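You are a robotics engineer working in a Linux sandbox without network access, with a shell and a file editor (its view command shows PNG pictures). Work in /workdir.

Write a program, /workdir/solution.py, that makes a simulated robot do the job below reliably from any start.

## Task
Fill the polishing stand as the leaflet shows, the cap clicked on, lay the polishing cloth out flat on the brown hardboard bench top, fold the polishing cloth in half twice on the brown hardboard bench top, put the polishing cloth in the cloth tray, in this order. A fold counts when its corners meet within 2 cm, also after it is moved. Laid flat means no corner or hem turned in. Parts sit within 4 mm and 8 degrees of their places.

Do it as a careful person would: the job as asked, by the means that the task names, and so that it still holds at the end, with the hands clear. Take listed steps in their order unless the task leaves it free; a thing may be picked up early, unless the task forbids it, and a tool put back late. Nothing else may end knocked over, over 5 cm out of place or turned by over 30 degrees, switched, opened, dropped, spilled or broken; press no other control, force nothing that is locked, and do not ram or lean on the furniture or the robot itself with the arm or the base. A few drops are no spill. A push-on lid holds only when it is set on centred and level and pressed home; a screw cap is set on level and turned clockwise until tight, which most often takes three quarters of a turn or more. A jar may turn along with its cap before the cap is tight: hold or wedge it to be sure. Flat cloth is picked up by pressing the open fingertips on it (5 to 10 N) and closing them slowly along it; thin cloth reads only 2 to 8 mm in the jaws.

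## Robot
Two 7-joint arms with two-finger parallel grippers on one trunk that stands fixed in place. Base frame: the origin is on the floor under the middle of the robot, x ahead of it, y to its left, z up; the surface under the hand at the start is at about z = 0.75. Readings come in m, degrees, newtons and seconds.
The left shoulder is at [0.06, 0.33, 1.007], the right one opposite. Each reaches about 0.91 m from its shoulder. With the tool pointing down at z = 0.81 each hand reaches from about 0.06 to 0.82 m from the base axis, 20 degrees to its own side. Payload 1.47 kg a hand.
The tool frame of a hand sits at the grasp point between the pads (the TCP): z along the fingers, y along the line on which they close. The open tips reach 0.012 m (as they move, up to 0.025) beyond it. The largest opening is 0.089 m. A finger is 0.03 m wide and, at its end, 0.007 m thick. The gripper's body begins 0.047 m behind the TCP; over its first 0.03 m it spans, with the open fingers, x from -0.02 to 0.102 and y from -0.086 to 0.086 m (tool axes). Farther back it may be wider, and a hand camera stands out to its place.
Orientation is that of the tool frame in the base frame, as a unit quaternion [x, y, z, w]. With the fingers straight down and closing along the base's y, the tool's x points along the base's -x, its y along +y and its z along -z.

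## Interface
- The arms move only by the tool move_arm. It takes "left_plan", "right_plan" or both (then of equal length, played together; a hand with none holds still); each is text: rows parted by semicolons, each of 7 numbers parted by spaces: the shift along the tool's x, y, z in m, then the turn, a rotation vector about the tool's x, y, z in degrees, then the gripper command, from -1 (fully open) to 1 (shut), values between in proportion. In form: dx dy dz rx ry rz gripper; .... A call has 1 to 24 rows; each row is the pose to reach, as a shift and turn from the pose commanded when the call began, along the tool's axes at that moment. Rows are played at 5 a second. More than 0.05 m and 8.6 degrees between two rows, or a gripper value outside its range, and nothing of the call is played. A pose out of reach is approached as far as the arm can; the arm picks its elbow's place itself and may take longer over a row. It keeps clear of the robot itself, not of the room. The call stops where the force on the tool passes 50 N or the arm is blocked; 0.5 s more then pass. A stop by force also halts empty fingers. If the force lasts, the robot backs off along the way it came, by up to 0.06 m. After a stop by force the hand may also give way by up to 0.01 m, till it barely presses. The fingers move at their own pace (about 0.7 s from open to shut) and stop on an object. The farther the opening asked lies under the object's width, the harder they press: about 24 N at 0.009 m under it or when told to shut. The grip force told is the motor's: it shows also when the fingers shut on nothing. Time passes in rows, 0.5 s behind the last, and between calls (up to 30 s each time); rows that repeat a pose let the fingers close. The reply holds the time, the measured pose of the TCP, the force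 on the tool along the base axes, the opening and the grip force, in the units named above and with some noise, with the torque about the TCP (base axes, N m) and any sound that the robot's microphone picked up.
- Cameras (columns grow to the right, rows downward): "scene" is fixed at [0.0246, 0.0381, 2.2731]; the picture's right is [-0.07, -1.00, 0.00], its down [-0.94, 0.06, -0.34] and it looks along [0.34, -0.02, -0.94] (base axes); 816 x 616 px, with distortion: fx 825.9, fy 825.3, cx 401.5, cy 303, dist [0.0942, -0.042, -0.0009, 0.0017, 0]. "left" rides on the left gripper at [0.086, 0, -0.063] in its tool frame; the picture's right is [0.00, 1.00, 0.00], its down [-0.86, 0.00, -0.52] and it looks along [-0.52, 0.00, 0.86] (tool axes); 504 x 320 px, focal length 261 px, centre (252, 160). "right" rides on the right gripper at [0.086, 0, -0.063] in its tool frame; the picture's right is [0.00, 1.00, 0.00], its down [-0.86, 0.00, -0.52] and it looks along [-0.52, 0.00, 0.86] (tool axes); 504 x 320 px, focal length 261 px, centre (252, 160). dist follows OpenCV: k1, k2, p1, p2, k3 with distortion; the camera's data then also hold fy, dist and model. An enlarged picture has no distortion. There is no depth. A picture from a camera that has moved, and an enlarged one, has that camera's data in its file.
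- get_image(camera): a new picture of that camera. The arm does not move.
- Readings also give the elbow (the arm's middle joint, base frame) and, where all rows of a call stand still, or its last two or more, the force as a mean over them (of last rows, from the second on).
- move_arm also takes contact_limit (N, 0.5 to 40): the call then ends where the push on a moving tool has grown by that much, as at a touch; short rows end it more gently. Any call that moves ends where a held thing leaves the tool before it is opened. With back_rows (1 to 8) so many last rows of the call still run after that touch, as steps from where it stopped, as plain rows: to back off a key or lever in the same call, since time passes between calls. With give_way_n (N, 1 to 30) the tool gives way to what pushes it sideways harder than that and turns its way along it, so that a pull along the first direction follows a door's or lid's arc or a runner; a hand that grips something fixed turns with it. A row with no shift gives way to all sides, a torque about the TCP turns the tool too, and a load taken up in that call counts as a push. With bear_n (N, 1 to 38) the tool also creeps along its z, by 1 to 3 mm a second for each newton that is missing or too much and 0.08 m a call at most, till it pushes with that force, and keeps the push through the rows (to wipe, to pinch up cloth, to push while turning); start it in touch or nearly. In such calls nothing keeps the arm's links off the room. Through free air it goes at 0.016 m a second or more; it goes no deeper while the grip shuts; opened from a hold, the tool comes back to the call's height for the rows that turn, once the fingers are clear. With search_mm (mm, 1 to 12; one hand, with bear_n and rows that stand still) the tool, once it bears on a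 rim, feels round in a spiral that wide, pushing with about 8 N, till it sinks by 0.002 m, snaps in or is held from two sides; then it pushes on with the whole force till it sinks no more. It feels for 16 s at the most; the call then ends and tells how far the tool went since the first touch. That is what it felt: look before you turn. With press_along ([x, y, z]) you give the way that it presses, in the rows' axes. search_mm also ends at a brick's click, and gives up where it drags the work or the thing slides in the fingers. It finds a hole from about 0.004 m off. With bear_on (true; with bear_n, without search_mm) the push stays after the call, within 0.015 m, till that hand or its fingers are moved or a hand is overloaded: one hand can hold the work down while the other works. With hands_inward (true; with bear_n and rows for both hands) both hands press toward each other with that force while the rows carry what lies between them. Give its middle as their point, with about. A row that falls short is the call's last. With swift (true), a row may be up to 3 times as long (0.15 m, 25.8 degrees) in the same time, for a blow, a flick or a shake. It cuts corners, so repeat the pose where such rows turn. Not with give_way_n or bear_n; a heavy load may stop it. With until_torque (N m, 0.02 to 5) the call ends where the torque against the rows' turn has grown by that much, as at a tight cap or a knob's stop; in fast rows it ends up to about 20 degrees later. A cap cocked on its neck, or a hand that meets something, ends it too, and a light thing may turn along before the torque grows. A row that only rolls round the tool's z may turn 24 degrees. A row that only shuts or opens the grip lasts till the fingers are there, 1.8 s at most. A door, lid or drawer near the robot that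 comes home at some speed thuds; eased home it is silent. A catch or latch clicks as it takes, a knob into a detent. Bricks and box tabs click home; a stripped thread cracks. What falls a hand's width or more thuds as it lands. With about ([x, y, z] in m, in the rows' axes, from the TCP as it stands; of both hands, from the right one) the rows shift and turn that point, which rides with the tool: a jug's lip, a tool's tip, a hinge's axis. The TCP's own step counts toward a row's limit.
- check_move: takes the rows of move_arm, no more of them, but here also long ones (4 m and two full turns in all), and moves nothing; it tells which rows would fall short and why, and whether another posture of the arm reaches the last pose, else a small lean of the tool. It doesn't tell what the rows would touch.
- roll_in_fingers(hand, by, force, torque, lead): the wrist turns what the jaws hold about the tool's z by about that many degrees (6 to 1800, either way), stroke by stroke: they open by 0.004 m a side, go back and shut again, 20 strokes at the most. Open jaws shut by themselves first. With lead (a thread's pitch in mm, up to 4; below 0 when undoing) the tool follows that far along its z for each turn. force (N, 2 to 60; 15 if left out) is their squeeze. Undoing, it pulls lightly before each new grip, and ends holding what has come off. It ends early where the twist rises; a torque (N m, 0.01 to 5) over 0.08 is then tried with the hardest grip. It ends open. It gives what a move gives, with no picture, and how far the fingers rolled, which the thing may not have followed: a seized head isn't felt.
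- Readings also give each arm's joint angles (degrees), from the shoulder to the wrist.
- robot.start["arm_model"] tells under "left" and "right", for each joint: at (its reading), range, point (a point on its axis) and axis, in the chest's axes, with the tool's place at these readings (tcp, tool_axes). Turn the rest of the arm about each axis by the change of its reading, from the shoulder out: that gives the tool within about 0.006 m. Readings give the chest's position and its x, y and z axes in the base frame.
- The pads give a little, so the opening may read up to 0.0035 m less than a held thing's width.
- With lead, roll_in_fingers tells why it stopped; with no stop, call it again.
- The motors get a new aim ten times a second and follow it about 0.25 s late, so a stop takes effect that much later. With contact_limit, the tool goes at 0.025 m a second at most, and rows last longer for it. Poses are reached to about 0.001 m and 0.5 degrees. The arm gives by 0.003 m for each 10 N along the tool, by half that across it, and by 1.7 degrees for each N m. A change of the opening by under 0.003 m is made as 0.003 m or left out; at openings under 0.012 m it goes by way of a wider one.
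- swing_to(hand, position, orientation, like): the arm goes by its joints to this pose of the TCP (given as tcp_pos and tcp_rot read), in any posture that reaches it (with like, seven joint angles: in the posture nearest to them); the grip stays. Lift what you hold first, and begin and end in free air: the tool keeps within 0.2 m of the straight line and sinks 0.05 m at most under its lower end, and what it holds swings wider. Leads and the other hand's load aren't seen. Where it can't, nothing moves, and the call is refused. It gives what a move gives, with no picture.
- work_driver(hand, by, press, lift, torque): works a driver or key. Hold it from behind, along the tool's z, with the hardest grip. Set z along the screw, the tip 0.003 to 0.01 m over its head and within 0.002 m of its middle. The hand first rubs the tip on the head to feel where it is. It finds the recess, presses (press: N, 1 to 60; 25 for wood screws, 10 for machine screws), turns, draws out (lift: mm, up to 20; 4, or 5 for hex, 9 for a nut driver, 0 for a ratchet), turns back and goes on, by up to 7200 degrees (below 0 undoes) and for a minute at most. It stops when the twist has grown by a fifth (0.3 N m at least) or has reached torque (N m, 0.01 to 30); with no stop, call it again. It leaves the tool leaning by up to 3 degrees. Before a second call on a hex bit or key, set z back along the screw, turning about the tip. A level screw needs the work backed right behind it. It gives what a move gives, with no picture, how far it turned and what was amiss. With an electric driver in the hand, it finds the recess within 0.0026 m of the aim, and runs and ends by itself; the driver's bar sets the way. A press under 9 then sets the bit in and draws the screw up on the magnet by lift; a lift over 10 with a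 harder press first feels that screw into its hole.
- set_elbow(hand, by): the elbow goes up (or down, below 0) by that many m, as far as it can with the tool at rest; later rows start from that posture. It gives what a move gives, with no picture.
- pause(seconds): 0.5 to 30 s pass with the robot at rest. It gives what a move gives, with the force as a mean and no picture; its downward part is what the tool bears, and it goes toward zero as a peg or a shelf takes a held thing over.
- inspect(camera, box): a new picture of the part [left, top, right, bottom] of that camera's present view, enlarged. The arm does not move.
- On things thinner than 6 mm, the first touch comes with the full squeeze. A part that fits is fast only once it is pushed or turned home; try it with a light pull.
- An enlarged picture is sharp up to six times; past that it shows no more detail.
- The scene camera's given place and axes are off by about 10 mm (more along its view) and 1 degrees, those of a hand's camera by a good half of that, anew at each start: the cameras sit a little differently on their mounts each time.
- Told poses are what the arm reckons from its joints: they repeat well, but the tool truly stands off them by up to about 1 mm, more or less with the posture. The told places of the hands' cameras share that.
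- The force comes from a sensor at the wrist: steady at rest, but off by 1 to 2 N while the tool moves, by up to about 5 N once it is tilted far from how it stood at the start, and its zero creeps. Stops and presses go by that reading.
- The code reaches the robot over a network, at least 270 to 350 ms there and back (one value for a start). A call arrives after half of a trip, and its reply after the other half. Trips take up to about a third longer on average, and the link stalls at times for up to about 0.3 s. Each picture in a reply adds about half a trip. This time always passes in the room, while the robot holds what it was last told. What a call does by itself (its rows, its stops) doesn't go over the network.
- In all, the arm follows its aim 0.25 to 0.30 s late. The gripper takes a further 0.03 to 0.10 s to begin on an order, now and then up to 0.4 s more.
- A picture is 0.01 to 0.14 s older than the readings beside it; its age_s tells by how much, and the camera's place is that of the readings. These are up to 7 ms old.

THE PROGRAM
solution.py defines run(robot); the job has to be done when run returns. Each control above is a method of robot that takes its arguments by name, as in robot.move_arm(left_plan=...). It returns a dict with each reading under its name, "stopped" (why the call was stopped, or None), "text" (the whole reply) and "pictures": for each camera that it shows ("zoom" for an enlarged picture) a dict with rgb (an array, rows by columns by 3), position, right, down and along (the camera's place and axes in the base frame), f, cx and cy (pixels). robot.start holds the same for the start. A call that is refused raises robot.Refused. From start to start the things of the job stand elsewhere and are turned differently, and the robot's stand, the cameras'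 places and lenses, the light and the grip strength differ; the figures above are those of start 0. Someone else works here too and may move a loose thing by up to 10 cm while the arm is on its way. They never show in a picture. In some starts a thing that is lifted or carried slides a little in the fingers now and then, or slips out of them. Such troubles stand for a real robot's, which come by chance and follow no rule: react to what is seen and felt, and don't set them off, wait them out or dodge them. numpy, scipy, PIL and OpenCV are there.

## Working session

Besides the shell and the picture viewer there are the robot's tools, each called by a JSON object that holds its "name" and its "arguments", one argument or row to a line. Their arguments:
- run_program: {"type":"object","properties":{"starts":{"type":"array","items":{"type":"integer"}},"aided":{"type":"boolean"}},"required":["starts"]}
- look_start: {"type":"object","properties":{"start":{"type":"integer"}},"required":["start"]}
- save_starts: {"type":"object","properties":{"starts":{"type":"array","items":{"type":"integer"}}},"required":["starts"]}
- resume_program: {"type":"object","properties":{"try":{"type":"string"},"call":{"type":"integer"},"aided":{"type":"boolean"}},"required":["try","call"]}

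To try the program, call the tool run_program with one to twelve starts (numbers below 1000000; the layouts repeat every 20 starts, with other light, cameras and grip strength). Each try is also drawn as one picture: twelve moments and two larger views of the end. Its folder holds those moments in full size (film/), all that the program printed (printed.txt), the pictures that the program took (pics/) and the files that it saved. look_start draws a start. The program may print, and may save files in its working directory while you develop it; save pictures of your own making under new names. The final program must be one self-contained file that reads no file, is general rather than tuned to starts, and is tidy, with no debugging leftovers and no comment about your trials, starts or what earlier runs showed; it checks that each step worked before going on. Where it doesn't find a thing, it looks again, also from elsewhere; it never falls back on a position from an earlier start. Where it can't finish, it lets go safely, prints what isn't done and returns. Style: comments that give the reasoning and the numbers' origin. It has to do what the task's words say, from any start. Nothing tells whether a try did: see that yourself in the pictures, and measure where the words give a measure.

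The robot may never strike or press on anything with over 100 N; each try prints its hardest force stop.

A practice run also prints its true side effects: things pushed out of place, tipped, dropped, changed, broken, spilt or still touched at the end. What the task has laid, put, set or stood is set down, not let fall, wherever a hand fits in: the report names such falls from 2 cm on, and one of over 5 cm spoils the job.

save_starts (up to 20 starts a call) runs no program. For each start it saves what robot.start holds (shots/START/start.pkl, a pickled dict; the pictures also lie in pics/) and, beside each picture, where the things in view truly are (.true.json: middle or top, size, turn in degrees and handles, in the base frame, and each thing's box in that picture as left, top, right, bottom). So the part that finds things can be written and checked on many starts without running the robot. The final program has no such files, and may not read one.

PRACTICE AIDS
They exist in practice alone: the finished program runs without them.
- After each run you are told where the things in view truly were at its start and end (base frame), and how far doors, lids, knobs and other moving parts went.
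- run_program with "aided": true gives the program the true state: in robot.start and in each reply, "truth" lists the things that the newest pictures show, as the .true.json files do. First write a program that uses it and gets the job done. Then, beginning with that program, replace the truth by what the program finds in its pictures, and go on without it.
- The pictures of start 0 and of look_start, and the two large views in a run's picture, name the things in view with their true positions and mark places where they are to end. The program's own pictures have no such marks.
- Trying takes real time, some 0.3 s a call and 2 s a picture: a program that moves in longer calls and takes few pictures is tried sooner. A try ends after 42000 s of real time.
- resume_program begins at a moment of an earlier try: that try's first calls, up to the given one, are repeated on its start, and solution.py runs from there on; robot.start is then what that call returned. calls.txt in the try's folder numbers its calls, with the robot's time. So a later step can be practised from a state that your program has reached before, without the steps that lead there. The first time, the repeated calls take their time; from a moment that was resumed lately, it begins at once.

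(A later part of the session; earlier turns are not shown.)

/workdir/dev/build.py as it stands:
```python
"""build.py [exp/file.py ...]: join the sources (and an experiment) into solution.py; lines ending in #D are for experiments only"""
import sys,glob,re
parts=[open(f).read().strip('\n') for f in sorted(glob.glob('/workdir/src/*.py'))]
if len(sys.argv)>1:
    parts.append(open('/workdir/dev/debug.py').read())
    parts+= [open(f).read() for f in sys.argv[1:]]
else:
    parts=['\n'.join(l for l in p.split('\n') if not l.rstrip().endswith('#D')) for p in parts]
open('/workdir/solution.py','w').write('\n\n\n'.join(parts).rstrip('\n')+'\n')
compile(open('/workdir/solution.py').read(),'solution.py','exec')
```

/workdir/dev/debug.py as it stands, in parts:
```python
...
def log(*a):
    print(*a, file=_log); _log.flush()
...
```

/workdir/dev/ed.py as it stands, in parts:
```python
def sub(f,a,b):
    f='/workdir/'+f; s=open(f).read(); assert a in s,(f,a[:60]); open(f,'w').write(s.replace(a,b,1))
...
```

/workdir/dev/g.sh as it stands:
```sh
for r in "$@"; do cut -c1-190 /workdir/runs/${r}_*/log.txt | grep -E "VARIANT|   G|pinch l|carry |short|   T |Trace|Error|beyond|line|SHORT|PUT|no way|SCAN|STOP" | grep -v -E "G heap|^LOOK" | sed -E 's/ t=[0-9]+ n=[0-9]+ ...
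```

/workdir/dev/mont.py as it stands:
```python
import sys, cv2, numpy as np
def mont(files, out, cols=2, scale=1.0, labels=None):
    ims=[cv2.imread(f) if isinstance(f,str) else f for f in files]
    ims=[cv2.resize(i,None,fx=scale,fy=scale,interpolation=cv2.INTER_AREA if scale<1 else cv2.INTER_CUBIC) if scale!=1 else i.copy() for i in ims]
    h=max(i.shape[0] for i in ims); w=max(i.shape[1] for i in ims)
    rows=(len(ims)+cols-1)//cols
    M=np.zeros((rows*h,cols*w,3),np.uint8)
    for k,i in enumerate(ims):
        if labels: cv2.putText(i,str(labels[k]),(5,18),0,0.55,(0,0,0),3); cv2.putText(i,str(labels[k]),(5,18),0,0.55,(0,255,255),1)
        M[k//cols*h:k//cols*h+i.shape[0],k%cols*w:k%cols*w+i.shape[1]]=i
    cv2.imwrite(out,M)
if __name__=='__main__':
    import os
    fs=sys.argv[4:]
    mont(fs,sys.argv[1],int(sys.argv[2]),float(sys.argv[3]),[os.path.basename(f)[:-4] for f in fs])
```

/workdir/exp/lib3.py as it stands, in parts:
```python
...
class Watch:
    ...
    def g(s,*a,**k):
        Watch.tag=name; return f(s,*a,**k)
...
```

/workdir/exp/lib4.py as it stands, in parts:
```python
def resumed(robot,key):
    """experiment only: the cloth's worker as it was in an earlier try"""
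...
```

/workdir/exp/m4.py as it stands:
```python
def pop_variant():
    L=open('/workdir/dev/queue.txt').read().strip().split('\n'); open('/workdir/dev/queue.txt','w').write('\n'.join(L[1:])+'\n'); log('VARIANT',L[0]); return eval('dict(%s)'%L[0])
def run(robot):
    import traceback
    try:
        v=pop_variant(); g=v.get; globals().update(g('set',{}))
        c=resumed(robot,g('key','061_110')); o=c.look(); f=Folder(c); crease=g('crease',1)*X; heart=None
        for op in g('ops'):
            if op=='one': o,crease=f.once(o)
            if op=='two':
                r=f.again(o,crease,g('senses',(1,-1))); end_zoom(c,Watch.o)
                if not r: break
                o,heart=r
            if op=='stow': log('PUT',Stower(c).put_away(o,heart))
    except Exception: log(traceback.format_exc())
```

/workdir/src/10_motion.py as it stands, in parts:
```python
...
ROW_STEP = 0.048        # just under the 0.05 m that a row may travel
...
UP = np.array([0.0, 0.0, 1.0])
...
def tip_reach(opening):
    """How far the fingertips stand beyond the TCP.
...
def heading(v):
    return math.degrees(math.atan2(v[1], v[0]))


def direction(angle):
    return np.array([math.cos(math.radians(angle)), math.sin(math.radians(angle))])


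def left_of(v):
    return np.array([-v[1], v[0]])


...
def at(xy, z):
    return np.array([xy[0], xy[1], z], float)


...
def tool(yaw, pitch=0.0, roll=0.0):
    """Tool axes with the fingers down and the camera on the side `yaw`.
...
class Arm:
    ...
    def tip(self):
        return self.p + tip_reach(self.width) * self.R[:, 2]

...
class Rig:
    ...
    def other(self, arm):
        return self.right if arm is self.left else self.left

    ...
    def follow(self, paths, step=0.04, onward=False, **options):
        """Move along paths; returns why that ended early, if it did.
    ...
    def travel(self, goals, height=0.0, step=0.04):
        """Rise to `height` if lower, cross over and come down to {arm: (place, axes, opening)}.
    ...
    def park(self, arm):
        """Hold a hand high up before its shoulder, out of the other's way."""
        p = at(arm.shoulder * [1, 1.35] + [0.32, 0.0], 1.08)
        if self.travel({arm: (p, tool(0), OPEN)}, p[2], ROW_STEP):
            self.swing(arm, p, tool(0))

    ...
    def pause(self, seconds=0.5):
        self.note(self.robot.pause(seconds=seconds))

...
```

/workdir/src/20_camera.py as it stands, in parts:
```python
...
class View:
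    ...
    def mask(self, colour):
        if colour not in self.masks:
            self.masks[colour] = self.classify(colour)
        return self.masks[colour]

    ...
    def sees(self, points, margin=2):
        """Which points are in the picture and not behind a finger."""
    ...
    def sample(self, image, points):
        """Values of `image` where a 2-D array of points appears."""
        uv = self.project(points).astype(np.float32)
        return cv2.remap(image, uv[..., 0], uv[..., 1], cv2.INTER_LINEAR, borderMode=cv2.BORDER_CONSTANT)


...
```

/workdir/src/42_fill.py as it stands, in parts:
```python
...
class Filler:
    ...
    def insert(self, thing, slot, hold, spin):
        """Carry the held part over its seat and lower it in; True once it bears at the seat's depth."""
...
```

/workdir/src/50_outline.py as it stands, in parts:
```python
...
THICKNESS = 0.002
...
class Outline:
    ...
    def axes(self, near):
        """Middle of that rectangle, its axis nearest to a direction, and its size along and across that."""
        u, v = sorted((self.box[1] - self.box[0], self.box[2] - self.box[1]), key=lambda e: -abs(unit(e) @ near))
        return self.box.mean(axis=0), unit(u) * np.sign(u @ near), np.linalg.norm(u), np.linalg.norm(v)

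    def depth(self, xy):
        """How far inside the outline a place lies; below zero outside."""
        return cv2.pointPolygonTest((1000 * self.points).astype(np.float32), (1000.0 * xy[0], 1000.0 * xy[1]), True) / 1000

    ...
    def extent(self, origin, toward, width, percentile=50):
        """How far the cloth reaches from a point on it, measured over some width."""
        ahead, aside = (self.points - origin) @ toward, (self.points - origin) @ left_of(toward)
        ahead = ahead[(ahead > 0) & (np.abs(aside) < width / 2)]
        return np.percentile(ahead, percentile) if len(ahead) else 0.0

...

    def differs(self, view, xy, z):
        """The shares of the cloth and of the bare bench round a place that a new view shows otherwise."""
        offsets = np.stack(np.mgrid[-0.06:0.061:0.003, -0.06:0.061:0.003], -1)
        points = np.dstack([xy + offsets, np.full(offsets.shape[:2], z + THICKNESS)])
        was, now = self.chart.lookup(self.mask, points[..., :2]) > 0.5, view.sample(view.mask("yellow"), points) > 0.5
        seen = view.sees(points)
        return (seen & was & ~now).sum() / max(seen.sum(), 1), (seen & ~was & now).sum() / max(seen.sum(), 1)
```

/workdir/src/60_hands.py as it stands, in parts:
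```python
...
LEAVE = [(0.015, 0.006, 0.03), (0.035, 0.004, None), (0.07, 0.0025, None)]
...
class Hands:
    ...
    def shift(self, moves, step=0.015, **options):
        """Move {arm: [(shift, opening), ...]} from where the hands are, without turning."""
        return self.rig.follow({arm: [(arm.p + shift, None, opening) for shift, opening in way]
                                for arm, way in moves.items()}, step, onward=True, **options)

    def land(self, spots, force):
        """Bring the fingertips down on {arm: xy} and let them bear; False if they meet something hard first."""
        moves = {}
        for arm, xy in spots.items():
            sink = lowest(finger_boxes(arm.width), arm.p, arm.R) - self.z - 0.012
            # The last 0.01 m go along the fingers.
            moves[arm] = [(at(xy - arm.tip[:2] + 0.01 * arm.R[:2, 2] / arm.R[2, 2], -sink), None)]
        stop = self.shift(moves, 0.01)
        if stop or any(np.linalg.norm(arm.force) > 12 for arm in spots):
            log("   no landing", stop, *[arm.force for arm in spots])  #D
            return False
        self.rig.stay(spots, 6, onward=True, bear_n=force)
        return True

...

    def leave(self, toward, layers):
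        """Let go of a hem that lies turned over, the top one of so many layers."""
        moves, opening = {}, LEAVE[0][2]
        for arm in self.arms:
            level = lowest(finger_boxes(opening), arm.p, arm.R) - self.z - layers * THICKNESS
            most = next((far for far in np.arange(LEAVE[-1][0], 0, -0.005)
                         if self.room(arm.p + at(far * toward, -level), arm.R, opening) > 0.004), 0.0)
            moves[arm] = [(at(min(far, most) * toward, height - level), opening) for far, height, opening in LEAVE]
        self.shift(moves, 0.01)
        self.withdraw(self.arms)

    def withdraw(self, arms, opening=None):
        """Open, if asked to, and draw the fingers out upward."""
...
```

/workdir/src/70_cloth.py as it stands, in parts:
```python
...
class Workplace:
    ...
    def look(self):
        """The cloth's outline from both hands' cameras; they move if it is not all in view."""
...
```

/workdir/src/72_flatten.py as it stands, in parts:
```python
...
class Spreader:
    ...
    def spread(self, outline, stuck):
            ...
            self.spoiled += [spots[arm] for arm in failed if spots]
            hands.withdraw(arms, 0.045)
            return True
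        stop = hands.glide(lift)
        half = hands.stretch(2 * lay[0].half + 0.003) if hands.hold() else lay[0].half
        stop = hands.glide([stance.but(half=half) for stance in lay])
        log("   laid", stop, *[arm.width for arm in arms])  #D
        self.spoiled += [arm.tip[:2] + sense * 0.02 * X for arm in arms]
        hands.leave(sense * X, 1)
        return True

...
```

```bash
cd /workdir && cat dev/ed.py && python3 - <<'EOF'
import sys; sys.path.insert(0,'dev')
from ed import sub, between
sub('src/60_hands.py','''    def leave(self, toward, layers):
        """Let go of a hem that lies turned over, the top one of so many layers."""
        moves, opening = {}, LEAVE[0][2]
        for arm in self.arms:''','''    def leave(self, arms, toward, layers):
        """Let go of a hem that lies turned over, the top one of so many layers."""
        moves, opening = {}, LEAVE[0][2]
        for arm in arms:''')
sub('src/60_hands.py','''        self.shift(moves, 0.01)
        self.withdraw(self.arms)
''','''        self.shift(moves, 0.01)
        self.withdraw(arms)
''')
sub('src/72_flatten.py','hands.leave(sense * X, 1)','hands.leave(arms, sense * X, 1)')
sub('src/50_outline.py','''    def differs(self, view, xy, z):''','''    def shift_of(self, view, xy, out, z):
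        """How far a new view shows the edge round a place moved outward; 0 if too little of it is in sight."""
        steps, shifts = np.arange(-0.02, 0.045, 0.001), []
        for aside in np.arange(-0.06, 0.061, 0.005):
            inside = xy + aside * left_of(out) - 0.03 * out
            if self.depth(inside) < 0.005:
                continue
            line = inside + (self.extent(inside, out, 0.004) + steps[:, None]) * out
            points = np.c_[line, np.full(len(line), z + THICKNESS)]
            seen = view.sees(points)
            yellow = np.flatnonzero(seen & (view.sample(view.mask("yellow"), points) > 0.5))
            if len(yellow) and seen[yellow[-1] + 1:yellow[-1] + 9].sum() == 8:
                shifts.append(steps[yellow[-1]])
        log("   shifts", np.round(1000 * np.array(shifts)).astype(int))  #D
        return np.percentile(shifts, 35) if len(shifts) > 4 else 0.0

    def differs(self, view, xy, z):''')
EOF
grep -n "def sees" -A12 src/20_camera.py; grep -n "def sample" -A12 src/20_camera.py; python3 dev/build.py exp/lib3.py exp/lib4.py exp/lib5.py exp/m4.py; sed -i 's/short|/short|shifts|/' dev/g.sh; cat dev/queue.txt
```

```text
def sub(f,a,b):
    f='/workdir/'+f; s=open(f).read(); assert a in s,(f,a[:60]); open(f,'w').write(s.replace(a,b,1))
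def between(f,a,b,new):
    f='/workdir/'+f; s=open(f).read(); i=s.index(a); j=s.index(b,i) if b else len(s); open(f,'w').write(s[:i]+new+s[j:])
114:    def sees(self, points, margin=2):
115-        """Which points are in the picture and not behind a finger."""
116-        uv = self.project(points)
117-        rows, columns = self.rgb.shape[:2]
118-        inside = ((uv[..., 0] >= margin) & (uv[..., 0] <= columns - 1 - margin)
119-                  & (uv[..., 1] >= margin) & (uv[..., 1] <= rows - 1 - margin))
120-        u, v = np.moveaxis(np.where(inside[..., None], uv, 0).round().astype(int), -1, 0)
121-        return inside & (self.clear[v, u] > 0)
122-
123-    def sample(self, image, points):
124-        """Values of `image` where a 2-D array of points appears."""
125-        uv = self.project(points).astype(np.float32)
126-        return cv2.remap(image, uv[..., 0], uv[..., 1], cv2.INTER_LINEAR, borderMode=cv2.BORDER_CONSTANT)
123:    def sample(self, image, points):
124-        """Values of `image` where a 2-D array of points appears."""
125-        uv = self.project(points).astype(np.float32)
126-        return cv2.remap(image, uv[..., 0], uv[..., 1], cv2.INTER_LINEAR, borderMode=cv2.BORDER_CONSTANT)
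127-
128-
129-class Chart:
130-    """A raster on a level plane: rows run along the base's x, columns along y."""
131-
132-    def __init__(self, low, high, cell):
133-        self.low, self.cell = np.array(low, float), cell
134-        self.shape = tuple(np.ceil((np.array(high) - self.low) / cell).astype(int) + 1)
135-
ops=['two'],senses=(1,)
ops=['two'],senses=(-1,)
ops=['two'],senses=(1,),set=dict(ASIDE=0.03)
ops=['two'],senses=(-1,),set=dict(ASIDE=0.03)
```

```bash
cd /workdir && python3 - <<'EOF'
import sys; sys.path.insert(0,'dev')
from ed import sub, between
sub('src/50_outline.py','view.sample(view.mask("yellow"), points) > 0.5))\n            if len(yellow)','view.sample(view.mask("yellow"), points[None])[0] > 0.5))\n            if len(yellow)')
EOF
python3 dev/build.py exp/lib3.py exp/lib4.py exp/lib5.py exp/m4.py; ls runs | tail -3
```

```text
070_start110
071_start110
072_start110
```

{"name": "resume_program", "arguments": {
  "try": "072_start110",
  "call": 293,
  "aided": true
}}

```text
start 110: the program ran to its end; ended at 713 s after 36 calls; force stops 0; side effects: none; picture: runs/073_start110/film.png
truly, at the start (base frame, m): compound bar middle [0.548, 0.548, 0.78], turned -116.0 degrees; compound bar middle [0.422, 0.277, 0.78], turned -166.0 degrees; compound bar middle [0.479, 0.435, 0.78], turned 55.0 degrees; compound bar middle [0.529, 0.225, 0.78], turned -168.0 degrees; felt wheel middle [0.456, 0.081, 0.76], turned 175.0 degrees; felt wheel middle [0.431, 0.192, 0.76], turned -12.0 degrees; felt wheel middle [0.398, 0.381, 0.76], turned 90.0 degrees; felt wheel middle [0.486, 0.367, 0.76], turned -25.0 degrees; alloy polish middle [0.533, 0.119, 0.795], turned 154.0 degrees; polish cap middle [0.496, 0.584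, 0.758], turned -37.0 degrees; polishing cloth middle [0.531, -0.022, 0.768], its own corners [[0.604, 0.062, 0.751], [0.607, -0.072, 0.751], [0.571, -0.126, 0.751], [0.371, -0.007, 0.751]], 36% lying open; brown hardboard bench top top [0.7, 0.01, 0.75], turned -90.0 degrees; polish tray top [0.639, -0.374, 0.754], turned -101.0 degrees; polishing stand middle [0.635, 0.345, 0.769], turned -90.0 degrees; leaflet middle [0.851, 0.321, 0.883], turned -88.0 degrees; cloth tray middle [0.639, -0.374, 0.765], turned -101.0 degrees
truly, at the end (base frame, m): compound bar middle [0.667, 0.436, 0.788], turned 180.0 degrees; compound bar middle [0.667, 0.393, 0.788], turned -90.0 degrees; compound bar middle [0.667, 0.352, 0.788], turned 90.0 degrees; compound bar middle [0.666, 0.31, 0.788], turned 90.0 degrees; felt wheel middle [0.599, 0.319, 0.768], turned -127.0 degrees; felt wheel middle [0.6, 0.428, 0.768], turned 0.0 degrees; felt wheel middle [0.6, 0.374, 0.768], turned 87.0 degrees; felt wheel middle [0.599, 0.266, 0.768], turned -120.0 degrees; alloy polish middle [0.662, 0.261, 0.803], turned -119.0 degrees; polish cap middle [0.662, 0.261, 0.844], turned -79.0 degrees; polishing cloth middle [0.546, 0.101, 0.756], its own corners [[0.48, 0.196, 0.753], [0.498, 0.197, 0.753], [0.487, -0.006, 0.77], [0.486, 0.19, 0.751]], 30% lying open; brown hardboard bench top top [0.7, 0.01, 0.75], turned -90.0 degrees; polish tray top [0.639, -0.374, 0.754], turned -101.0 degrees; polishing stand middle [0.634, 0.347, 0.769], turned -91.0 degrees; cloth tray middle [0.639, -0.374, 0.765], turned -101.0 degrees
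```

```bash
cd /workdir && sh dev/g.sh 073; ls runs/073*/; python3 dev/mont.py /tmp/m.png 3 1 runs/073*/z_*.png
```

```text
VARIANT ops=['two'],senses=(1,)
  carry [ 0.5489 -0.1704] [0.5478 0.1496] right [0.19487988850580606,0]
   pinch l w 2.6
   G carry xy [  5.   8. 305. 306. 311. 312.] [[-77,152,3],[-66,-159,17],[-71,-160,1],[-71,146,1]] box [163. 313.]
  carry [ 0.5467 -0.1494] [0.5489 0.1526] right [-0.4092500659095464,0]
   pinch l w 5.8
   T mid w 2.6 tip [-145.    0.] [[5,78,3],[-153,46,144],[-276,31,1],[-1,72,1]]
   T down w 2.6 tip [-37.  -1.] [[5,78,4],[-60,44,45],[-200,59,20],[0,72,1]]
   shifts [6 6 6 4 5 5 7 5 5 5 5 6 6 6 6 6 7 6 6 5 5 5 6 6 6]
   short 5
   T down w 2.6 tip [-30.  -0.] [[8,80,3],[-55,45,45],[-194,59,20],[2,73,1]]
   shifts [10 11 11  9 10  9 11  9  9  9 10 10 10 10 10 10 10  9  9  8  8  8  9  9  9]
   short 2
   T last w 2.6 tip [-30.  -0.] [[8,80,3],[-54,45,46],[-194,59,20],[2,73,1]]
   G carry xy [  8.  14.  18. 196. 202. 203.] [[-8,52,3],[10,53,3],[-1,-150,20],[-2,46,1]] box [176. 200.]
calls.txt
film
film.png
log.txt
pics
printed.txt
rec.pkl
solution.py
top_01_heap.png
top_02_carry.png
top_03_carry.png
z_00_mid.png
z_01_last.png
z_02_end.png
```

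View /tmp/m.png

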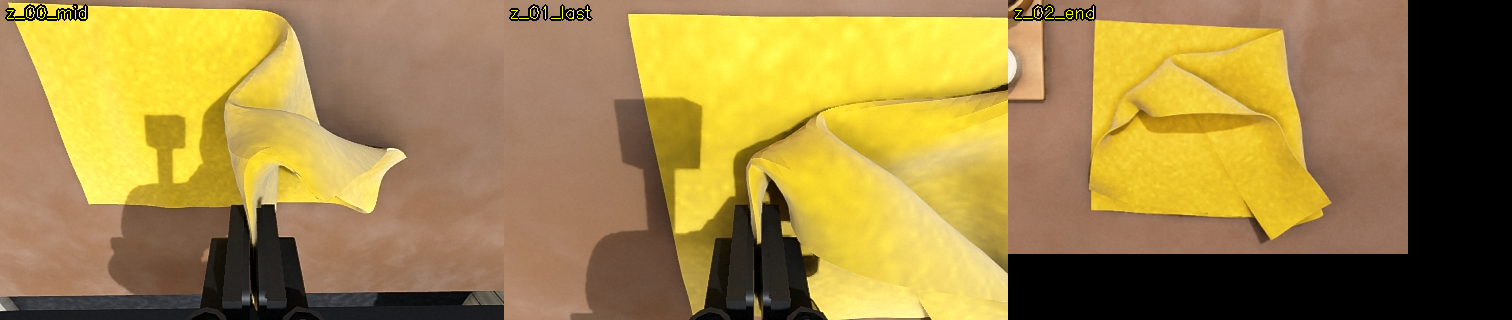

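```bash
cd /workdir && for r in 062 063 064 065 066 067 068 069 070 071 072; do echo "== $r"; grep -hE "VARIANT|pinch|SCAN|   G " runs/${r}_*/log.txt | cut -c1-170 | tail -22; done | cut -c1-170
```

```text
== 062
VARIANT ops=['one','turn','two'],spy=1
   pinch l w 2.9 r w 2.9
   T pinchl [[425, 148, 3], [415, -165, 17], [676, -188, 7], [692, 124, 1]] top 0.77
   T pinchr [[425, 148, 3], [415, -165, 17], [676, -188, 7], [692, 124, 1]] top 0.77
== 063
VARIANT ops=['one','turn','two','stow'],spy=1
   pinch l w 2.9 r w 2.6
   T pinchl [[424, 146, 4], [416, -166, 17], [676, -189, 7], [691, 124, 1]] top 0.771
   T pinchr [[424, 146, 4], [416, -166, 17], [676, -189, 7], [691, 124, 1]] top 0.771
   G drape1 [  9.  17. 305. 311. 314. 320.] [[-78, 158, 3], [-73, -153, 15], [-73, -162, 1], [-72, 152, 1]]
   G swivel [  8.  16. 303. 309. 312. 317.] [[155, 83, 4], [-153, 67, 14], [-162, 67, 1], [150, 77, 1]]
   pinch l w 6.7 r w 2.6
   T pinchl [[692, 69, 4], [423, 52, 17], [402, 51, 1], [696, 61, 1]] top 0.777
   T pinchr [[692, 69, 4], [423, 52, 17], [402, 51, 1], [696, 61, 1]] top 0.777
   G drape2 [ 16.  52.  64. 106. 111. 124.] [[-68, 79, 1], [-67, 65, 8], [-94, 35, 40], [-27, -38, 1]]
   G swivel [ 13.  54.  65. 105. 116. 125.] [[-1, 104, 1], [-6, 96, 10], [-52, 84, 36], [-42, -14, 1]]
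== 064
VARIANT ops=['two'],spy=1,opening2=0.085
   G heap [  8.  16. 303. 309. 312. 317.] [[155, 83, 4], [-153, 67, 14], [-162, 67, 1], [150, 77, 1]]
   pinch l w 4.8 r w 5.1
   T pinchl [[671, 71, 3], [441, 59, 16], [427, 61, 1], [667, 67, 1]] top 0.79
   T pinchr [[671, 71, 3], [441, 59, 16], [427, 61, 1], [667, 67, 1]] top 0.79
   G drape2 [ 9. 13. 16. 29. 34. 42.] [[-74, 70, 1], [-81, 62, 8], [-85, 29, 3], [-85, 58, 1]]
== 065
VARIANT ops=['two'],spy=1,opening2=0.07,press2=10,inset2=(0.022,0.015)
   G heap [  8.  16. 303. 309. 312. 317.] [[155, 83, 4], [-153, 67, 14], [-162, 67, 1], [150, 77, 1]]
   pinch l w 4.5 r w 3.8
   T pinchl [[647, 95, 1], [439, 64, 17], [420, 64, 1], [683, 71, 1]] top 0.777
   T pinchr [[647, 95, 1], [439, 64, 17], [420, 64, 1], [683, 71, 1]] top 0.777
   G drape2 [12. 28. 34. 43. 66. 72.] [[-8, 97, 1], [-46, 82, 14], [-77, 75, 3], [-67, 68, 1]]
== 066
VARIANT ops=['scan'],scan=[(85,5,18,1,15,0),(85,3,18,1,15,0),(85,7,18,1,15,0),(65,5,14,1,15,0),(85,5,18,1,9,0),(85,5,18,1,15,4)]
   G heap [  8.  16. 303. 309. 312. 317.] [[155, 83, 4], [-153, 67, 14], [-162, 67, 1], [150, 77, 1]]
  SCAN (0.085, 5, 18, 1, 15, 0) w [5.1 6.7] F [6. 5.] dx [-38.  39.  29. -38.] dy [-1.  0. -2.  0.]
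   G open [ 11.  23. 295. 305. 312. 322.] [[154, 83, 4], [-150, 61, 17], [-167, 61, 1], [144, 81, 1]]
  SCAN (0.085, 3, 18, 1, 15, 0) w [13.4  3.5] F [3. 3.] dx [-28.  32.  31. -28.] dy [1. 4. 3. 2.]
   G open [  9.  21. 297. 306. 311. 319.] [[151, 88, 4], [-153, 60, 16], [-167, 60, 1], [143, 85, 1]]
  SCAN (0.085, 7, 18, 1, 15, 0) w [14.4  5.8] F [7. 8.] dx [-27.  35.  34. -27.] dy [-10.   5.   3.  -8.]
   G open [ 10.  21. 299. 308. 314. 323.] [[155, 85, 4], [-152, 61, 16], [-167, 60, 1], [146, 83, 1]]
  SCAN (0.065, 5, 14, 1, 15, 0) w [14.7  6.4] F [5. 4.] dx [-24.  27.  27. -24.] dy [ 1. -2. -2.  1.]
   G open [ 10.  21. 297. 306. 311. 320.] [[152, 87, 4], [-152, 58, 16], [-167, 57, 1], [143, 86, 1]]
  SCAN (0.085, 5, 18, 1, 9, 0) w [15.7  3.2] F [5. 5.] dx [-29.  31.  28. -25.] dy [ -9.  -4.  -6. -10.]
   G open [  7.  19. 303. 308. 316. 321.] [[151, 90, 4], [-155, 56, 15], [-168, 55, 1], [146, 87, 1]]
  SCAN (0.085, 5, 18, 1, 15, 4) w [4.8 4.8] F [5. 5.] dx [-37.  38.  32. -27.] dy [-4.  1. -2. -8.]
   G open [  7.  19. 307. 309. 314. 316.] [[149, 89, 3], [-156, 55, 17], [-164, 60, 1], [151, 83, 1]]
== 067
VARIANT ops=['two'],spy=1,press2=5,rows=18,up=0.05
   G heap [  8.  16. 303. 309. 312. 317.] [[155, 83, 4], [-153, 67, 14], [-162, 67, 1], [150, 77, 1]]
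   pinch l 5.1 5.8 4.2 4.6
   T pinch [[672, 70, 3], [439, 54, 18], [417, 51, 1], [667, 66, 1]] top 0.789
   T pinchl [[672, 70, 3], [439, 54, 18], [417, 51, 1], [667, 66, 1]] top 0.789
   T pinchr [[672, 70, 3], [439, 54, 18], [417, 51, 1], [667, 66, 1]] top 0.789
   G drape2 [ 8. 15. 16. 55. 58. 70.] [[-69, 66, 1], [-81, 59, 8], [-109, 9, 1], [-79, 55, 1]]
== 068
VARIANT ops=['carry'],spy=1,set=dict(PAST={2:0.012})
   G heap [  8.  16. 303. 309. 312. 317.] [[155, 83, 4], [-153, 67, 14], [-162, 67, 1], [150, 77, 1]]
   pinch l w 5.1 r w 7.0
   T pinch [[707, 75, 4], [437, 61, 6], [438, 60, 3], [702, 70, 1]] top 0.773
   T pinchl [[707, 75, 4], [437, 61, 6], [438, 60, 3], [702, 70, 1]] top 0.773
   T pinchr [[707, 75, 4], [437, 61, 6], [438, 60, 3], [702, 70, 1]] top 0.773
   G fold [ 8.  9.  9. 11. 11. 16.] [[68, 82, 3], [73, 84, 10], [62, 83, 10], [63, 76, 1]]
== 069
VARIANT ops=['carry'],spy=1,sense=-1,set=dict(PAST={2:0.012})
   G heap [  8.  16. 303. 309. 312. 317.] [[155, 83, 4], [-153, 67, 14], [-162, 67, 1], [150, 77, 1]]
   pinch l w 3.5 r w 9.0
   pinch l w 1.9
   pinch l w 3.5
   T pinch [[660, 67, 19], [404, 61, 15], [395, 61, 1], [661, 61, 2]] top 0.786
   T pinchl [[660, 67, 19], [404, 61, 15], [395, 61, 1], [661, 61, 2]] top 0.786
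   T pinchr [[660, 67, 19], [404, 61, 15], [395, 61, 1], [661, 61, 2]] top 0.786
   G fold [ 8.  9. 15. 16. 21. 26.] [[-65, 73, 4], [-52, 82, 5], [-60, 79, 1], [-73, 71, 16]]
== 070
VARIANT ops=['single'],spy=1
   G heap [  8.  16. 303. 309. 312. 317.] [[155, 83, 4], [-153, 67, 14], [-162, 67, 1], [150, 77, 1]]
   pinch l w 8.0
   T pinch [[709, 74, 4], [425, 35, 40], [403, 38, 1], [703, 68, 1]] top 0.79
   T pinch [[709, 74, 4], [425, 35, 40], [403, 38, 1], [703, 68, 1]] top 0.79
   G fold [ 8.  8. 13. 18. 18. 21.] [[67, 78, 2], [74, 75, 3], [68, 77, 20], [61, 73, 1]]
== 071
VARIANT ops=['single'],spy=1,sense=-1,arm='right',yaw=-90
   G heap [  8.  16. 303. 309. 312. 317.] [[155, 83, 4], [-153, 67, 14], [-162, 67, 1], [150, 77, 1]]
   pinch r w 2.6
   T pinch [[704, 40, 28], [403, 57, 15], [394, 57, 1], [704, 67, 1]] top 0.778
   T pinch [[704, 40, 28], [403, 57, 15], [394, 57, 1], [704, 67, 1]] top 0.778
   G fold [ 11.  40.  49. 150. 158. 193.] [[-110, 52, 1], [-64, 69, 6], [-73, 66, 1], [83, 42, 2]]
== 072
VARIANT ops=['pscan'],scan=[(-1,0,50,3,2,2,7,7),(1,0,50,3,2,2,7,7),(-1,30,50,3,4,4,7,7),(1,30,50,3,0,0,7,7),(-1,-30,50,3,3,10,7,10),(1,-30,50,3,3,10,7,10),(-1,0,54,3,2,8,
   G heap [  8.  16. 303. 309. 312. 317.] [[155, 83, 4], [-153, 67, 14], [-162, 67, 1], [150, 77, 1]]
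  SCAN (-1, 0, 0.05, 3, 2, 2, 7, 7) lever 37 h -1.0 F 5 w 3.5 2.9 d [77.  2.  2. 58.]
   G open [ 17.  18. 301. 310. 310. 319.] [[148, 95, 1], [-158, 46, 15], [-167, 46, 1], [141, 78, 1]]
  SCAN (1, 0, 0.05, 3, 2, 2, 7, 7) lever -11 h 0.4 F 8 w 8.3 8.3 d [ 4. 75. 44.  4.]
   G open [ 18.  20. 305. 312. 313. 320.] [[144, 95, 1], [-164, 44, 18], [-170, 35, 1], [139, 78, 1]]
  SCAN (-1, 30, 0.05, 3, 4, 4, 7, 7) lever -31 h 0.7 F 5 w 2.9 2.6 d [100.   5.   5.  55.]
   G open [ 13.  23. 299. 307. 309. 317.] [[141, 100, 9], [-162, 42, 21], [-169, 33, 1], [131, 96, 1]]
  SCAN (1, 30, 0.05, 3, 0, 0, 7, 7) lever 43 h 0.2 F 6 w 5.8 5.1 d [ 6. 63. 73.  4.]
   G open [  8.  10. 293. 293. 303. 303.] [[142, 100, 4], [-155, 39, 9], [-155, 39, 1], [132, 99, 1]]
  SCAN (-1, -30, 0.05, 3, 3, 10, 7, 10) lever 49 h 32.0 F 0 w 25.3 25.3 d [0. 0. 0. 0.]
   G open [  8.  10. 293. 293. 303. 303.] [[142, 100, 4], [-155, 39, 9], [-155, 39, 1], [132, 99, 1]]
  SCAN (1, -30, 0.05, 3, 3, 10, 7, 10) lever -34 h 0.4 F 9 w 8.0 6.7 d [ 1. 27. 17.  1.]
   G open [  8.  10. 301. 308. 311. 318.] [[140, 99, 4], [-164, 32, 5], [-171, 33, 1], [130, 98, 1]]
  SCAN (-1, 0, 0.054, 3, 2, 8, 10, 10) lever 22 h 0.0 F 10 w 12.2 11.5 d [45.  2.  2. 51.]
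   G open [  2.   9. 306. 307. 314. 315.] [[143, 91, 2], [-158, 35, 4], [-166, 35, 1], [144, 89, 1]]
  SCAN (1, 0, 0.054, 3, 2, 8, 10, 10) lever -23 h 0.2 F 13 w 12.8 12.5 d [ 3. 51. 18.  4.]
   G open [  2.   5. 298. 299. 299. 300.] [[134, 90, 2], [-159, 33, 2], [-159, 28, 1], [135, 89, 1]]
```

```bash
cd /workdir && ls runs/067*/z_* runs/066*/z_* runs/064*/z_* runs/072*/z_* | tr '\n' ' '; python3 dev/mont.py /tmp/m.png 4 1 runs/067*/z_*.png; cat exp/m3.py | head -80
```

```text
runs/064_start110/z_00_pinchl.png runs/064_start110/z_01_pinchr.png runs/064_start110/z_02_hangl.png runs/064_start110/z_03_hangr.png runs/064_start110/z_04_downl.png runs/064_start110/z_05_downr.png runs/066_start110/z_00_p0.png runs/066_start110/z_01_p1.png runs/066_start110/z_02_p2.png runs/066_start110/z_03_p3.png runs/066_start110/z_04_p4.png runs/066_start110/z_05_p5.png runs/067_start110/z_00_pinchl.png runs/067_start110/z_01_pinchr.png runs/067_start110/z_02_hangl.png runs/067_start110/z_03_hangr.png runs/067_start110/z_04_downl.png runs/067_start110/z_05_downr.png runs/072_start110/z_00_p0.png runs/072_start110/z_01_p1.png runs/072_start110/z_02_p2.png runs/072_start110/z_03_p3.png runs/072_start110/z_04_p4.png runs/072_start110/z_05_p5.png runs/072_start110/z_06_p6.png runs/072_start110/z_07_p7.png def carry(c,o,g):
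    f=Folder(c); hands,rig=c.hands,c.rig; Watch.tag='fold'
    grip,inward,way=f.plan(o,2,(g('sense',1),))
    spots=c.poise(o,grip,HEM_OPENING)
    hands.take(spots,dict.fromkeys(spots,inward),(0.0,-0.004,0.004),(TWO_LAYERS,ONE_LAYER)); corners_now(rig,'pinch',rig.left)
    if g('spy'): both(rig,'pinch',0.05)
    hands.glide(way,g('step',0.02)); log('   lifted',*[a.width for a in rig.arms],rig.left.tip,rig.right.tip); corners_now(rig,'down',rig.left)
    if g('spy'): both(rig,'down',0.06)
    hands.leave(inward,4); o=c.look()
    v=o.views[0]; uv=v.project([at(p,c.z) for p in o.box]); lo,hi=uv.min(0)-8,uv.max(0)+8
    pic=rig.robot.inspect(camera='left',box=[int(max(0,lo[0])),int(max(0,lo[1])),int(min(503,hi[0])),int(min(319,hi[1]))])['pictures']['zoom']
    cv2.imwrite('z_end.png',cv2.resize(np.ascontiguousarray(pic['rgb'][...,::-1]),(440,400),interpolation=cv2.INTER_AREA))
    return o
OPS={'carry':carry}
def end_zoom(c,o,tag='end'):
    rig=c.rig; v=o.views[0]; uv=v.project([at(p,c.z) for p in o.box]); lo,hi=uv.min(0)-8,uv.max(0)+8
    pic=rig.robot.inspect(camera='left',box=[int(max(0,lo[0])),int(max(0,lo[1])),int(min(503,hi[0])),int(min(319,hi[1]))])['pictures']['zoom']
    im=np.ascontiguousarray(pic['rgb'][...,::-1]); k=400/max(im.shape[:2])
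    cv2.imwrite('z_%02d_%s.png'%(len(SHOTS),tag),cv2.resize(im,None,fx=k,fy=k,interpolation=cv2.INTER_AREA)); SHOTS.append(tag)
def single(c,o,g):
    hands,rig=c.hands,c.rig; Watch.tag='fold'; sense=g('sense',1); arm=getattr(rig,g('arm','left')); spy=rig.other(arm)
    m,ahead,length,width=o.axes(sense*X); side=left_of(ahead); m=m+g('aside',0.0)*side
    start=m-ahead*o.extent(m,-ahead,0.03,90); goal=m+ahead*o.extent(m,ahead,0.03,50)
    opening=g('opening',0.05); xy=start+ahead*(opening/2-g('beyond',0.003)); yaw=heading(ahead)+g('yaw',90)*sense
    yaw=wrap(yaw); roll=math.degrees(2*THICKNESS/(opening+0.007))*np.sign(ahead@direction(yaw+90))
    R=tool(yaw,0,roll)
    if g('spy'): rig.travel({spy:(*camera_pose(at(m+(-0.3 if spy is rig.right else 0.3)*Y,c.z+0.25),-90 if spy is rig.right else 90,-15),OPEN)},c.z+0.2)
    else: rig.park(spy)
    rig.travel({arm:(*arm.leaning(at(xy,c.z+POISED),R,opening),opening)},c.z+CROSSING)
    hands.pinch({arm:xy},{arm:ahead}); corners_now(rig,'pinch',arm)
    def shot(tag):
        if g('spy'): zoom(rig,spy,arm.tip,tag,0.12)
    shot('pinch')
    held=arm.tip[:2].copy(); end=goal-ahead*(RIDGE-g('past',0.012)); R=tool(yaw)
    way=[(*arm.leaning(at(held+s*(end-held),c.z+h),R),None) for s,h in g('carry',CARRY)]
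    rig.follow({arm:way[:3]},g('step',0.02),onward=True); shot('mid')
    rig.follow({arm:way[3:]},g('step',0.02),onward=True); log('   lifted',arm.width,arm.tip); corners_now(rig,'down',arm); shot('down')
    keep=hands.arms; hands.arms=[arm]; hands.leave(ahead,4); hands.arms=keep
    o=c.look(); end_zoom(c,o); return o
OPS['single']=single
def pscan(c,o,g):
    hands,rig=c.hands,c.rig; arm=getattr(rig,g('arm','left'))
    for k,(sense,aside,opening,beyond,roll0,roll1,press,rows) in enumerate(g('scan')):
        m,ahead,length,width=o.axes(sense*X); m=m+aside/1000*left_of(ahead)*sense; opening/=1000
        start=m-ahead*o.extent(m,-ahead,0.03,90); xy=start+ahead*(opening/2-beyond/1000); yaw=wrap(heading(ahead)+90*sense)
        s=np.sign(ahead@direction(yaw+90)); R=tool(yaw,0,s*roll0); C0=Watch.C.copy()
        rig.travel({arm:(at(xy,c.z+0.05)-tip_reach(opening)*R[:,2],R,opening)},c.z+0.1,ROW_STEP)
        T0_=np.array(rig.reply[arm.name+'_wrist_torque']); hands.land({arm:xy},press); T=np.array(rig.reply[arm.name+'_wrist_torque'])-T0_
        lever=np.cross(UP,T)[:2]@ahead/max(arm.force[2],1); h=arm.tip[2]-c.z; F=arm.force[2]
        level=lowest(finger_boxes(opening),arm.p,arm.R); tip=arm.tip; path=[]
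        for w in [*np.linspace(opening,0,rows+1)[1:],0,0]:
            R=tool(yaw,0,s*(roll0+(roll1-roll0)*min(1,(opening-w)/(opening-0.012))))
            p=tip+at(ahead,0)*(opening-w)/2-tip_reach(w)*R[:,2]
            path.append((at(p,level-lowest(finger_boxes(w),at(p,0),R)),R,w))
        rig.follow({arm:path},onward=True,bear_n=press); w0=arm.width
        hands.shift({arm:[(at(0.02*ahead,0.03),None)]}); w1=arm.width
        zoom(rig,arm,arm.tip-0.015*UP,'p%d'%k,0.07); C=np.array(truth(rig.robot.last,'polishing cloth')[0]['own_corners'])
        log('  SCAN',(sense,aside,opening,beyond,roll0,roll1,press,rows),'lever %.0f h %.1f F %.0f w %.1f %.1f'%(1000*lever,1000*h,F,1000*w0,1000*w1),'d',np.round(1000*np.linalg.norm(C-C0,axis=1)))
        hands.shift({arm:[(at(-0.02*ahead,-0.02),None),(at(-0.05*ahead,-0.022),0.05)]}); hands.withdraw([arm]); Watch.tag='open'; o=c.look()
    return o
OPS['pscan']=pscan
```

View /tmp/m.png

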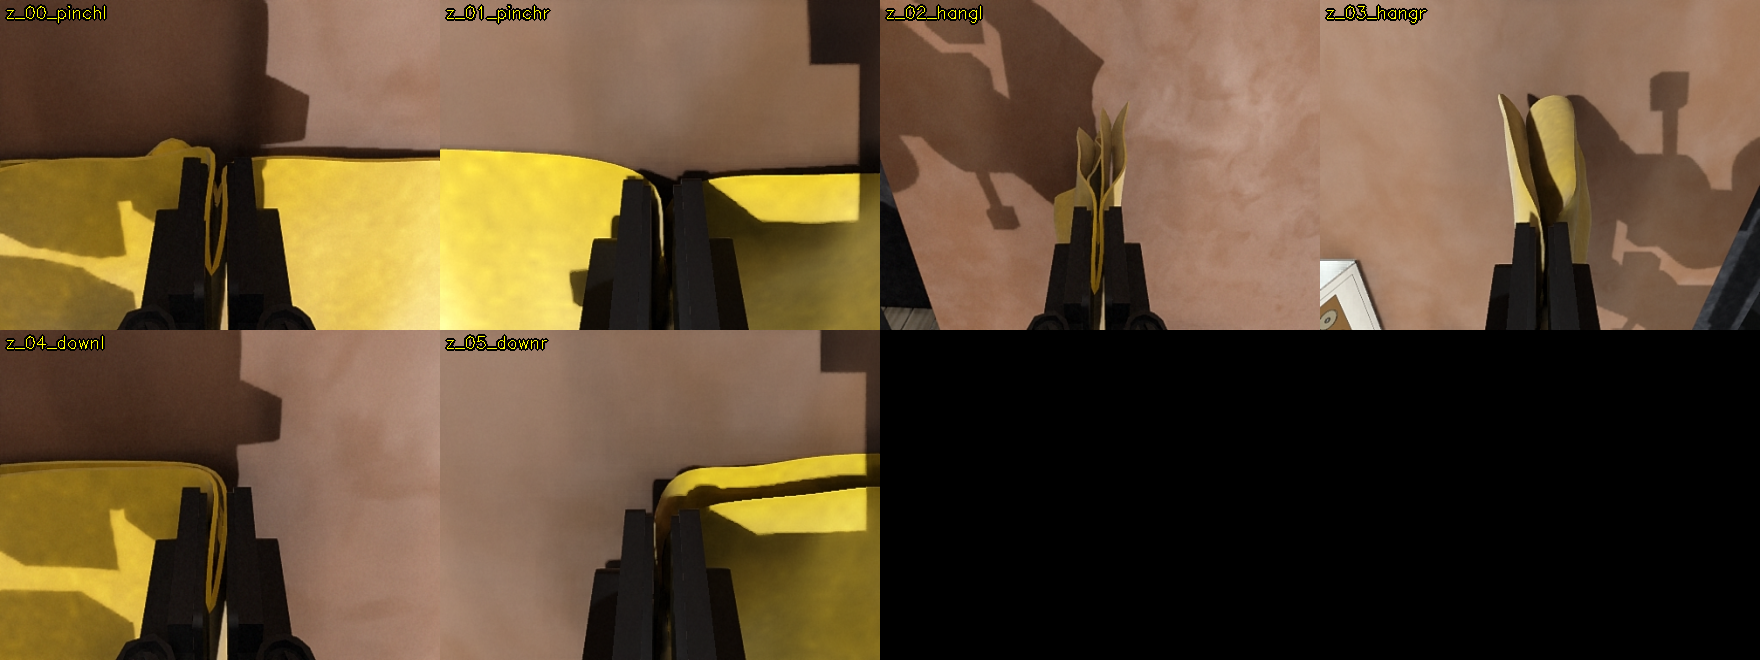

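```bash
cd /workdir && cat > exp/m5.py <<'EOF'
def lever_now(rig,arm,zero,ahead):
    T=np.array(rig.reply[arm.name+'_wrist_torque'])-zero[1]; F=arm.force-zero[0]
    # torque about the fingertips' middle
    T=T-np.cross(arm.tip-arm.p,F)
    return 1000*np.cross(UP,T)[:2]@ahead/max(F[2],1), F[2]
def rollscan(c,o,g):
    hands,rig=c.hands,c.rig
    for k,(name,sense,aside,opening,beyond,press,rolls) in enumerate(g('scan')):
        arm=getattr(rig,name); rig.park(rig.other(arm))
        m,crease,_,_=o.axes(X); ahead=sense*left_of(crease); m=m-aside/1000*crease; opening/=1000
        start=m-ahead*o.extent(m,-ahead,0.03,90); xy=start+ahead*(opening/2-beyond/1000); yaw=heading(crease)
        s=np.sign(ahead@direction(yaw+90)); R=tool(yaw,0,s*rolls[0])
        rig.travel({arm:(at(xy,c.z+0.03)-tip_reach(opening)*R[:,2],R,opening)},c.z+0.14,ROW_STEP)
        Z=[]
        for _ in range(3):
            rig.pause(); Z.append([arm.force,np.array(rig.reply[arm.name+'_wrist_torque'])])
        Z=np.array(Z); log('  SCAN zero',Z[:,1].round(3).tolist()); zero=Z.mean(0)
        hands.land({arm:xy},press); out=[]
        for r in rolls:
            R=tool(yaw,0,s*r); rig.follow({arm:[(at(xy,arm.tip[2])-tip_reach(opening)*R[:,2],R,None)]+[(None,None,None)]*4},bear_n=press)
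            L,F=lever_now(rig,arm,zero,ahead); slope=np.degrees(arm.R[2,1]*np.sign(arm.R[:2,1]@ahead))
            out.append('%.1f(%.1f): L%.0f F%.1f h%.1f'%(r,slope,L,F,1000*(arm.tip[2]-c.z)))
        log('  SCAN',name,sense,aside,opening,beyond,press); [log('    SCAN',x) for x in out]
        hands.withdraw([arm])
    return o
OPS={'rollscan':rollscan}
def run(robot):
    import traceback
    try:
        v=pop_variant(); g=v.get; globals().update(g('set',{}))
        c=resumed(robot,g('key','061_110')); o=c.look()
        for op in g('ops'): o=OPS[op](c,o,g)
    except Exception: log(traceback.format_exc())
EOF
cat > dev/queue.txt <<'EOF'
ops=['rollscan'],scan=[('right',1,0,50,3,8,(0,1,2,3,4,5)),('right',1,0,50,3,20,(0,1,2,3,4)),('right',1,0,50,80,8,(-2,-1,0,1,2)),('left',-1,0,50,3,8,(0,1,2,3,4,5)),('left',-1,0,50,-15,8,(-2,-1,0,1,2))]
EOF
python3 dev/build.py exp/lib3.py exp/lib4.py exp/lib5.py exp/m4.py exp/m5.py
```

```text
(no output)
```

{"name": "resume_program", "arguments": {
  "try": "073_start110",
  "call": 293,
  "aided": true
}}

```text
start 110: the program ran to its end; ended at 780 s after 71 calls; force stops 0; side effects: none; picture: runs/074_start110/film.png
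truly, at the start (base frame, m): compound bar middle [0.548, 0.548, 0.78], turned -116.0 degrees; compound bar middle [0.422, 0.277, 0.78], turned -166.0 degrees; compound bar middle [0.479, 0.435, 0.78], turned 55.0 degrees; compound bar middle [0.529, 0.225, 0.78], turned -168.0 degrees; felt wheel middle [0.456, 0.081, 0.76], turned 175.0 degrees; felt wheel middle [0.431, 0.192, 0.76], turned -12.0 degrees; felt wheel middle [0.398, 0.381, 0.76], turned 90.0 degrees; felt wheel middle [0.486, 0.367, 0.76], turned -25.0 degrees; alloy polish middle [0.533, 0.119, 0.795], turned 154.0 degrees; polish cap middle [0.496, 0.584, 0.758], turned -37.0 degrees; polishing cloth middle [0.531, -0.022, 0.768], its own corners [[0.604, 0.062, 0.751], [0.607, -0.072, 0.751], [0.571, -0.126, 0.751], [0.371, -0.007, 0.751]], 36% lying open; brown hardboard bench top top [0.7, 0.01, 0.75], turned -90.0 degrees; polish tray top [0.639, -0.374, 0.754], turned -101.0 degrees; polishing stand middle [0.635, 0.345, 0.769], turned -90.0 degrees; leaflet middle [0.851, 0.321, 0.883], turned -88.0 degrees; cloth tray middle [0.639, -0.374, 0.765], turned -101.0 degrees
truly, at the end (base frame, m): compound bar middle [0.667, 0.436, 0.788], turned 180.0 degrees; compound bar middle [0.667, 0.393, 0.788], turned -90.0 degrees; compound bar middle [0.667, 0.352, 0.788], turned 90.0 degrees; compound bar middle [0.666, 0.31, 0.788], turned 90.0 degrees; felt wheel middle [0.599, 0.319, 0.768], turned -127.0 degrees; felt wheel middle [0.6, 0.428, 0.768], turned 0.0 degrees; felt wheel middle [0.6, 0.374, 0.768], turned 87.0 degrees; felt wheel middle [0.599, 0.266, 0.768], turned -120.0 degrees; alloy polish middle [0.662, 0.261, 0.803], turned -119.0 degrees; polish cap middle [0.662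, 0.261, 0.844], turned -79.0 degrees; polishing cloth middle [0.541, -0.031, 0.753], its own corners [[0.469, 0.128, 0.754], [0.47, -0.179, 0.772], [0.476, -0.191, 0.751], [0.474, 0.122, 0.751]], 51% lying open; brown hardboard bench top top [0.7, 0.01, 0.75], turned -90.0 degrees; polish tray top [0.635, -0.346, 0.754], turned -102.0 degrees; polishing stand middle [0.634, 0.347, 0.769], turned -91.0 degrees; leaflet middle [0.851, 0.321, 0.883], turned -88.0 degrees; cloth tray middle [0.635, -0.346, 0.765], turned -102.0 degrees
```

```bash
cd /workdir; sh dev/g.sh 074
```

```text
VARIANT ops=['rollscan'],scan=[('right',1,0,50,3,8,(0,1,2,3,4,5)),('right',1,0,50,3,20,(0,1,2,3,4)),('right',1,0,50,80,8,(-2,-1,0,1,2)),('left',-1,0,50,3,8,(0,1,2,3,4,5)),('left',-1,0,50,-15
  SCAN zero [[-0.01,-0.01,-0.01],[-0.02,-0.01,-0.01],[0.02,-0.06,-0.01]]
  SCAN right 1 0 0.05 3 8
    SCAN 0.0(0.2): L18 F8.5 h0.4
    SCAN 1.0(0.8): L18 F7.5 h-0.0
    SCAN 2.0(1.8): L3 F9.0 h-0.3
    SCAN 3.0(2.5): L-36 F7.6 h-0.1
    SCAN 4.0(3.5): L-38 F8.6 h0.1
    SCAN 5.0(5.2): L-39 F8.2 h1.6
  SCAN zero [[-0.08,-0.01,-0.02],[-0.04,-0.01,-0.01],[-0.05,-0.02,-0.01]]
  SCAN right 1 0 0.05 3 20
    SCAN 0.0(0.2): L1 F20.7 h-1.5
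    SCAN 1.0(0.5): L-5 F19.0 h-2.7
    SCAN 2.0(1.7): L-14 F19.5 h-3.0
    SCAN 3.0(3.4): L-4 F15.9 h-5.6
    SCAN 4.0(4.1): L-2 F15.9 h-15.0
   STOP call 30 stopped in row 4 (right hand): the held thing left the tool; the commanded pose is now the measured one
  SCAN zero [[-0.02,0.01,-0.02],[-0.03,0.0,-0.01],[-0.02,0.0,-0.02]]
  SCAN right 1 0 0.05 80 8
    SCAN -2.0(-2.3): L-8 F5.9 h7.0
    SCAN -1.0(-0.9): L-12 F5.7 h3.8
    SCAN 0.0(0.2): L-8 F4.8 h0.8
    SCAN 1.0(1.0): L-7 F7.2 h-0.1
    SCAN 2.0(2.2): L-4 F9.5 h-0.6
  SCAN zero [[-0.03,0.0,-0.02],[-0.02,0.02,-0.02],[-0.02,0.02,-0.02]]
  SCAN left -1 0 0.05 3 8
    SCAN 0.0(0.1): L27 F8.9 h1.1
    SCAN 1.0(0.9): L22 F8.2 h1.0
    SCAN 2.0(1.9): L17 F9.1 h0.2
    SCAN 3.0(2.7): L0 F7.5 h0.4
    SCAN 4.0(3.4): L-21 F8.7 h0.2
    SCAN 5.0(4.8): L-31 F8.3 h1.2
  SCAN zero [[-0.03,-0.01,-0.02],[-0.04,-0.03,-0.02],[-0.02,0.0,-0.02]]
  SCAN left -1 0 0.05 -15 8
    SCAN -2.0(-1.9): L23 F8.6 h1.9
    SCAN -1.0(-1.3): L24 F8.4 h1.6
    SCAN 0.0(0.0): L33 F7.7 h1.1
    SCAN 1.0(1.3): L29 F8.7 h-0.1
    SCAN 2.0(1.8): L12 F7.5 h0.2
```

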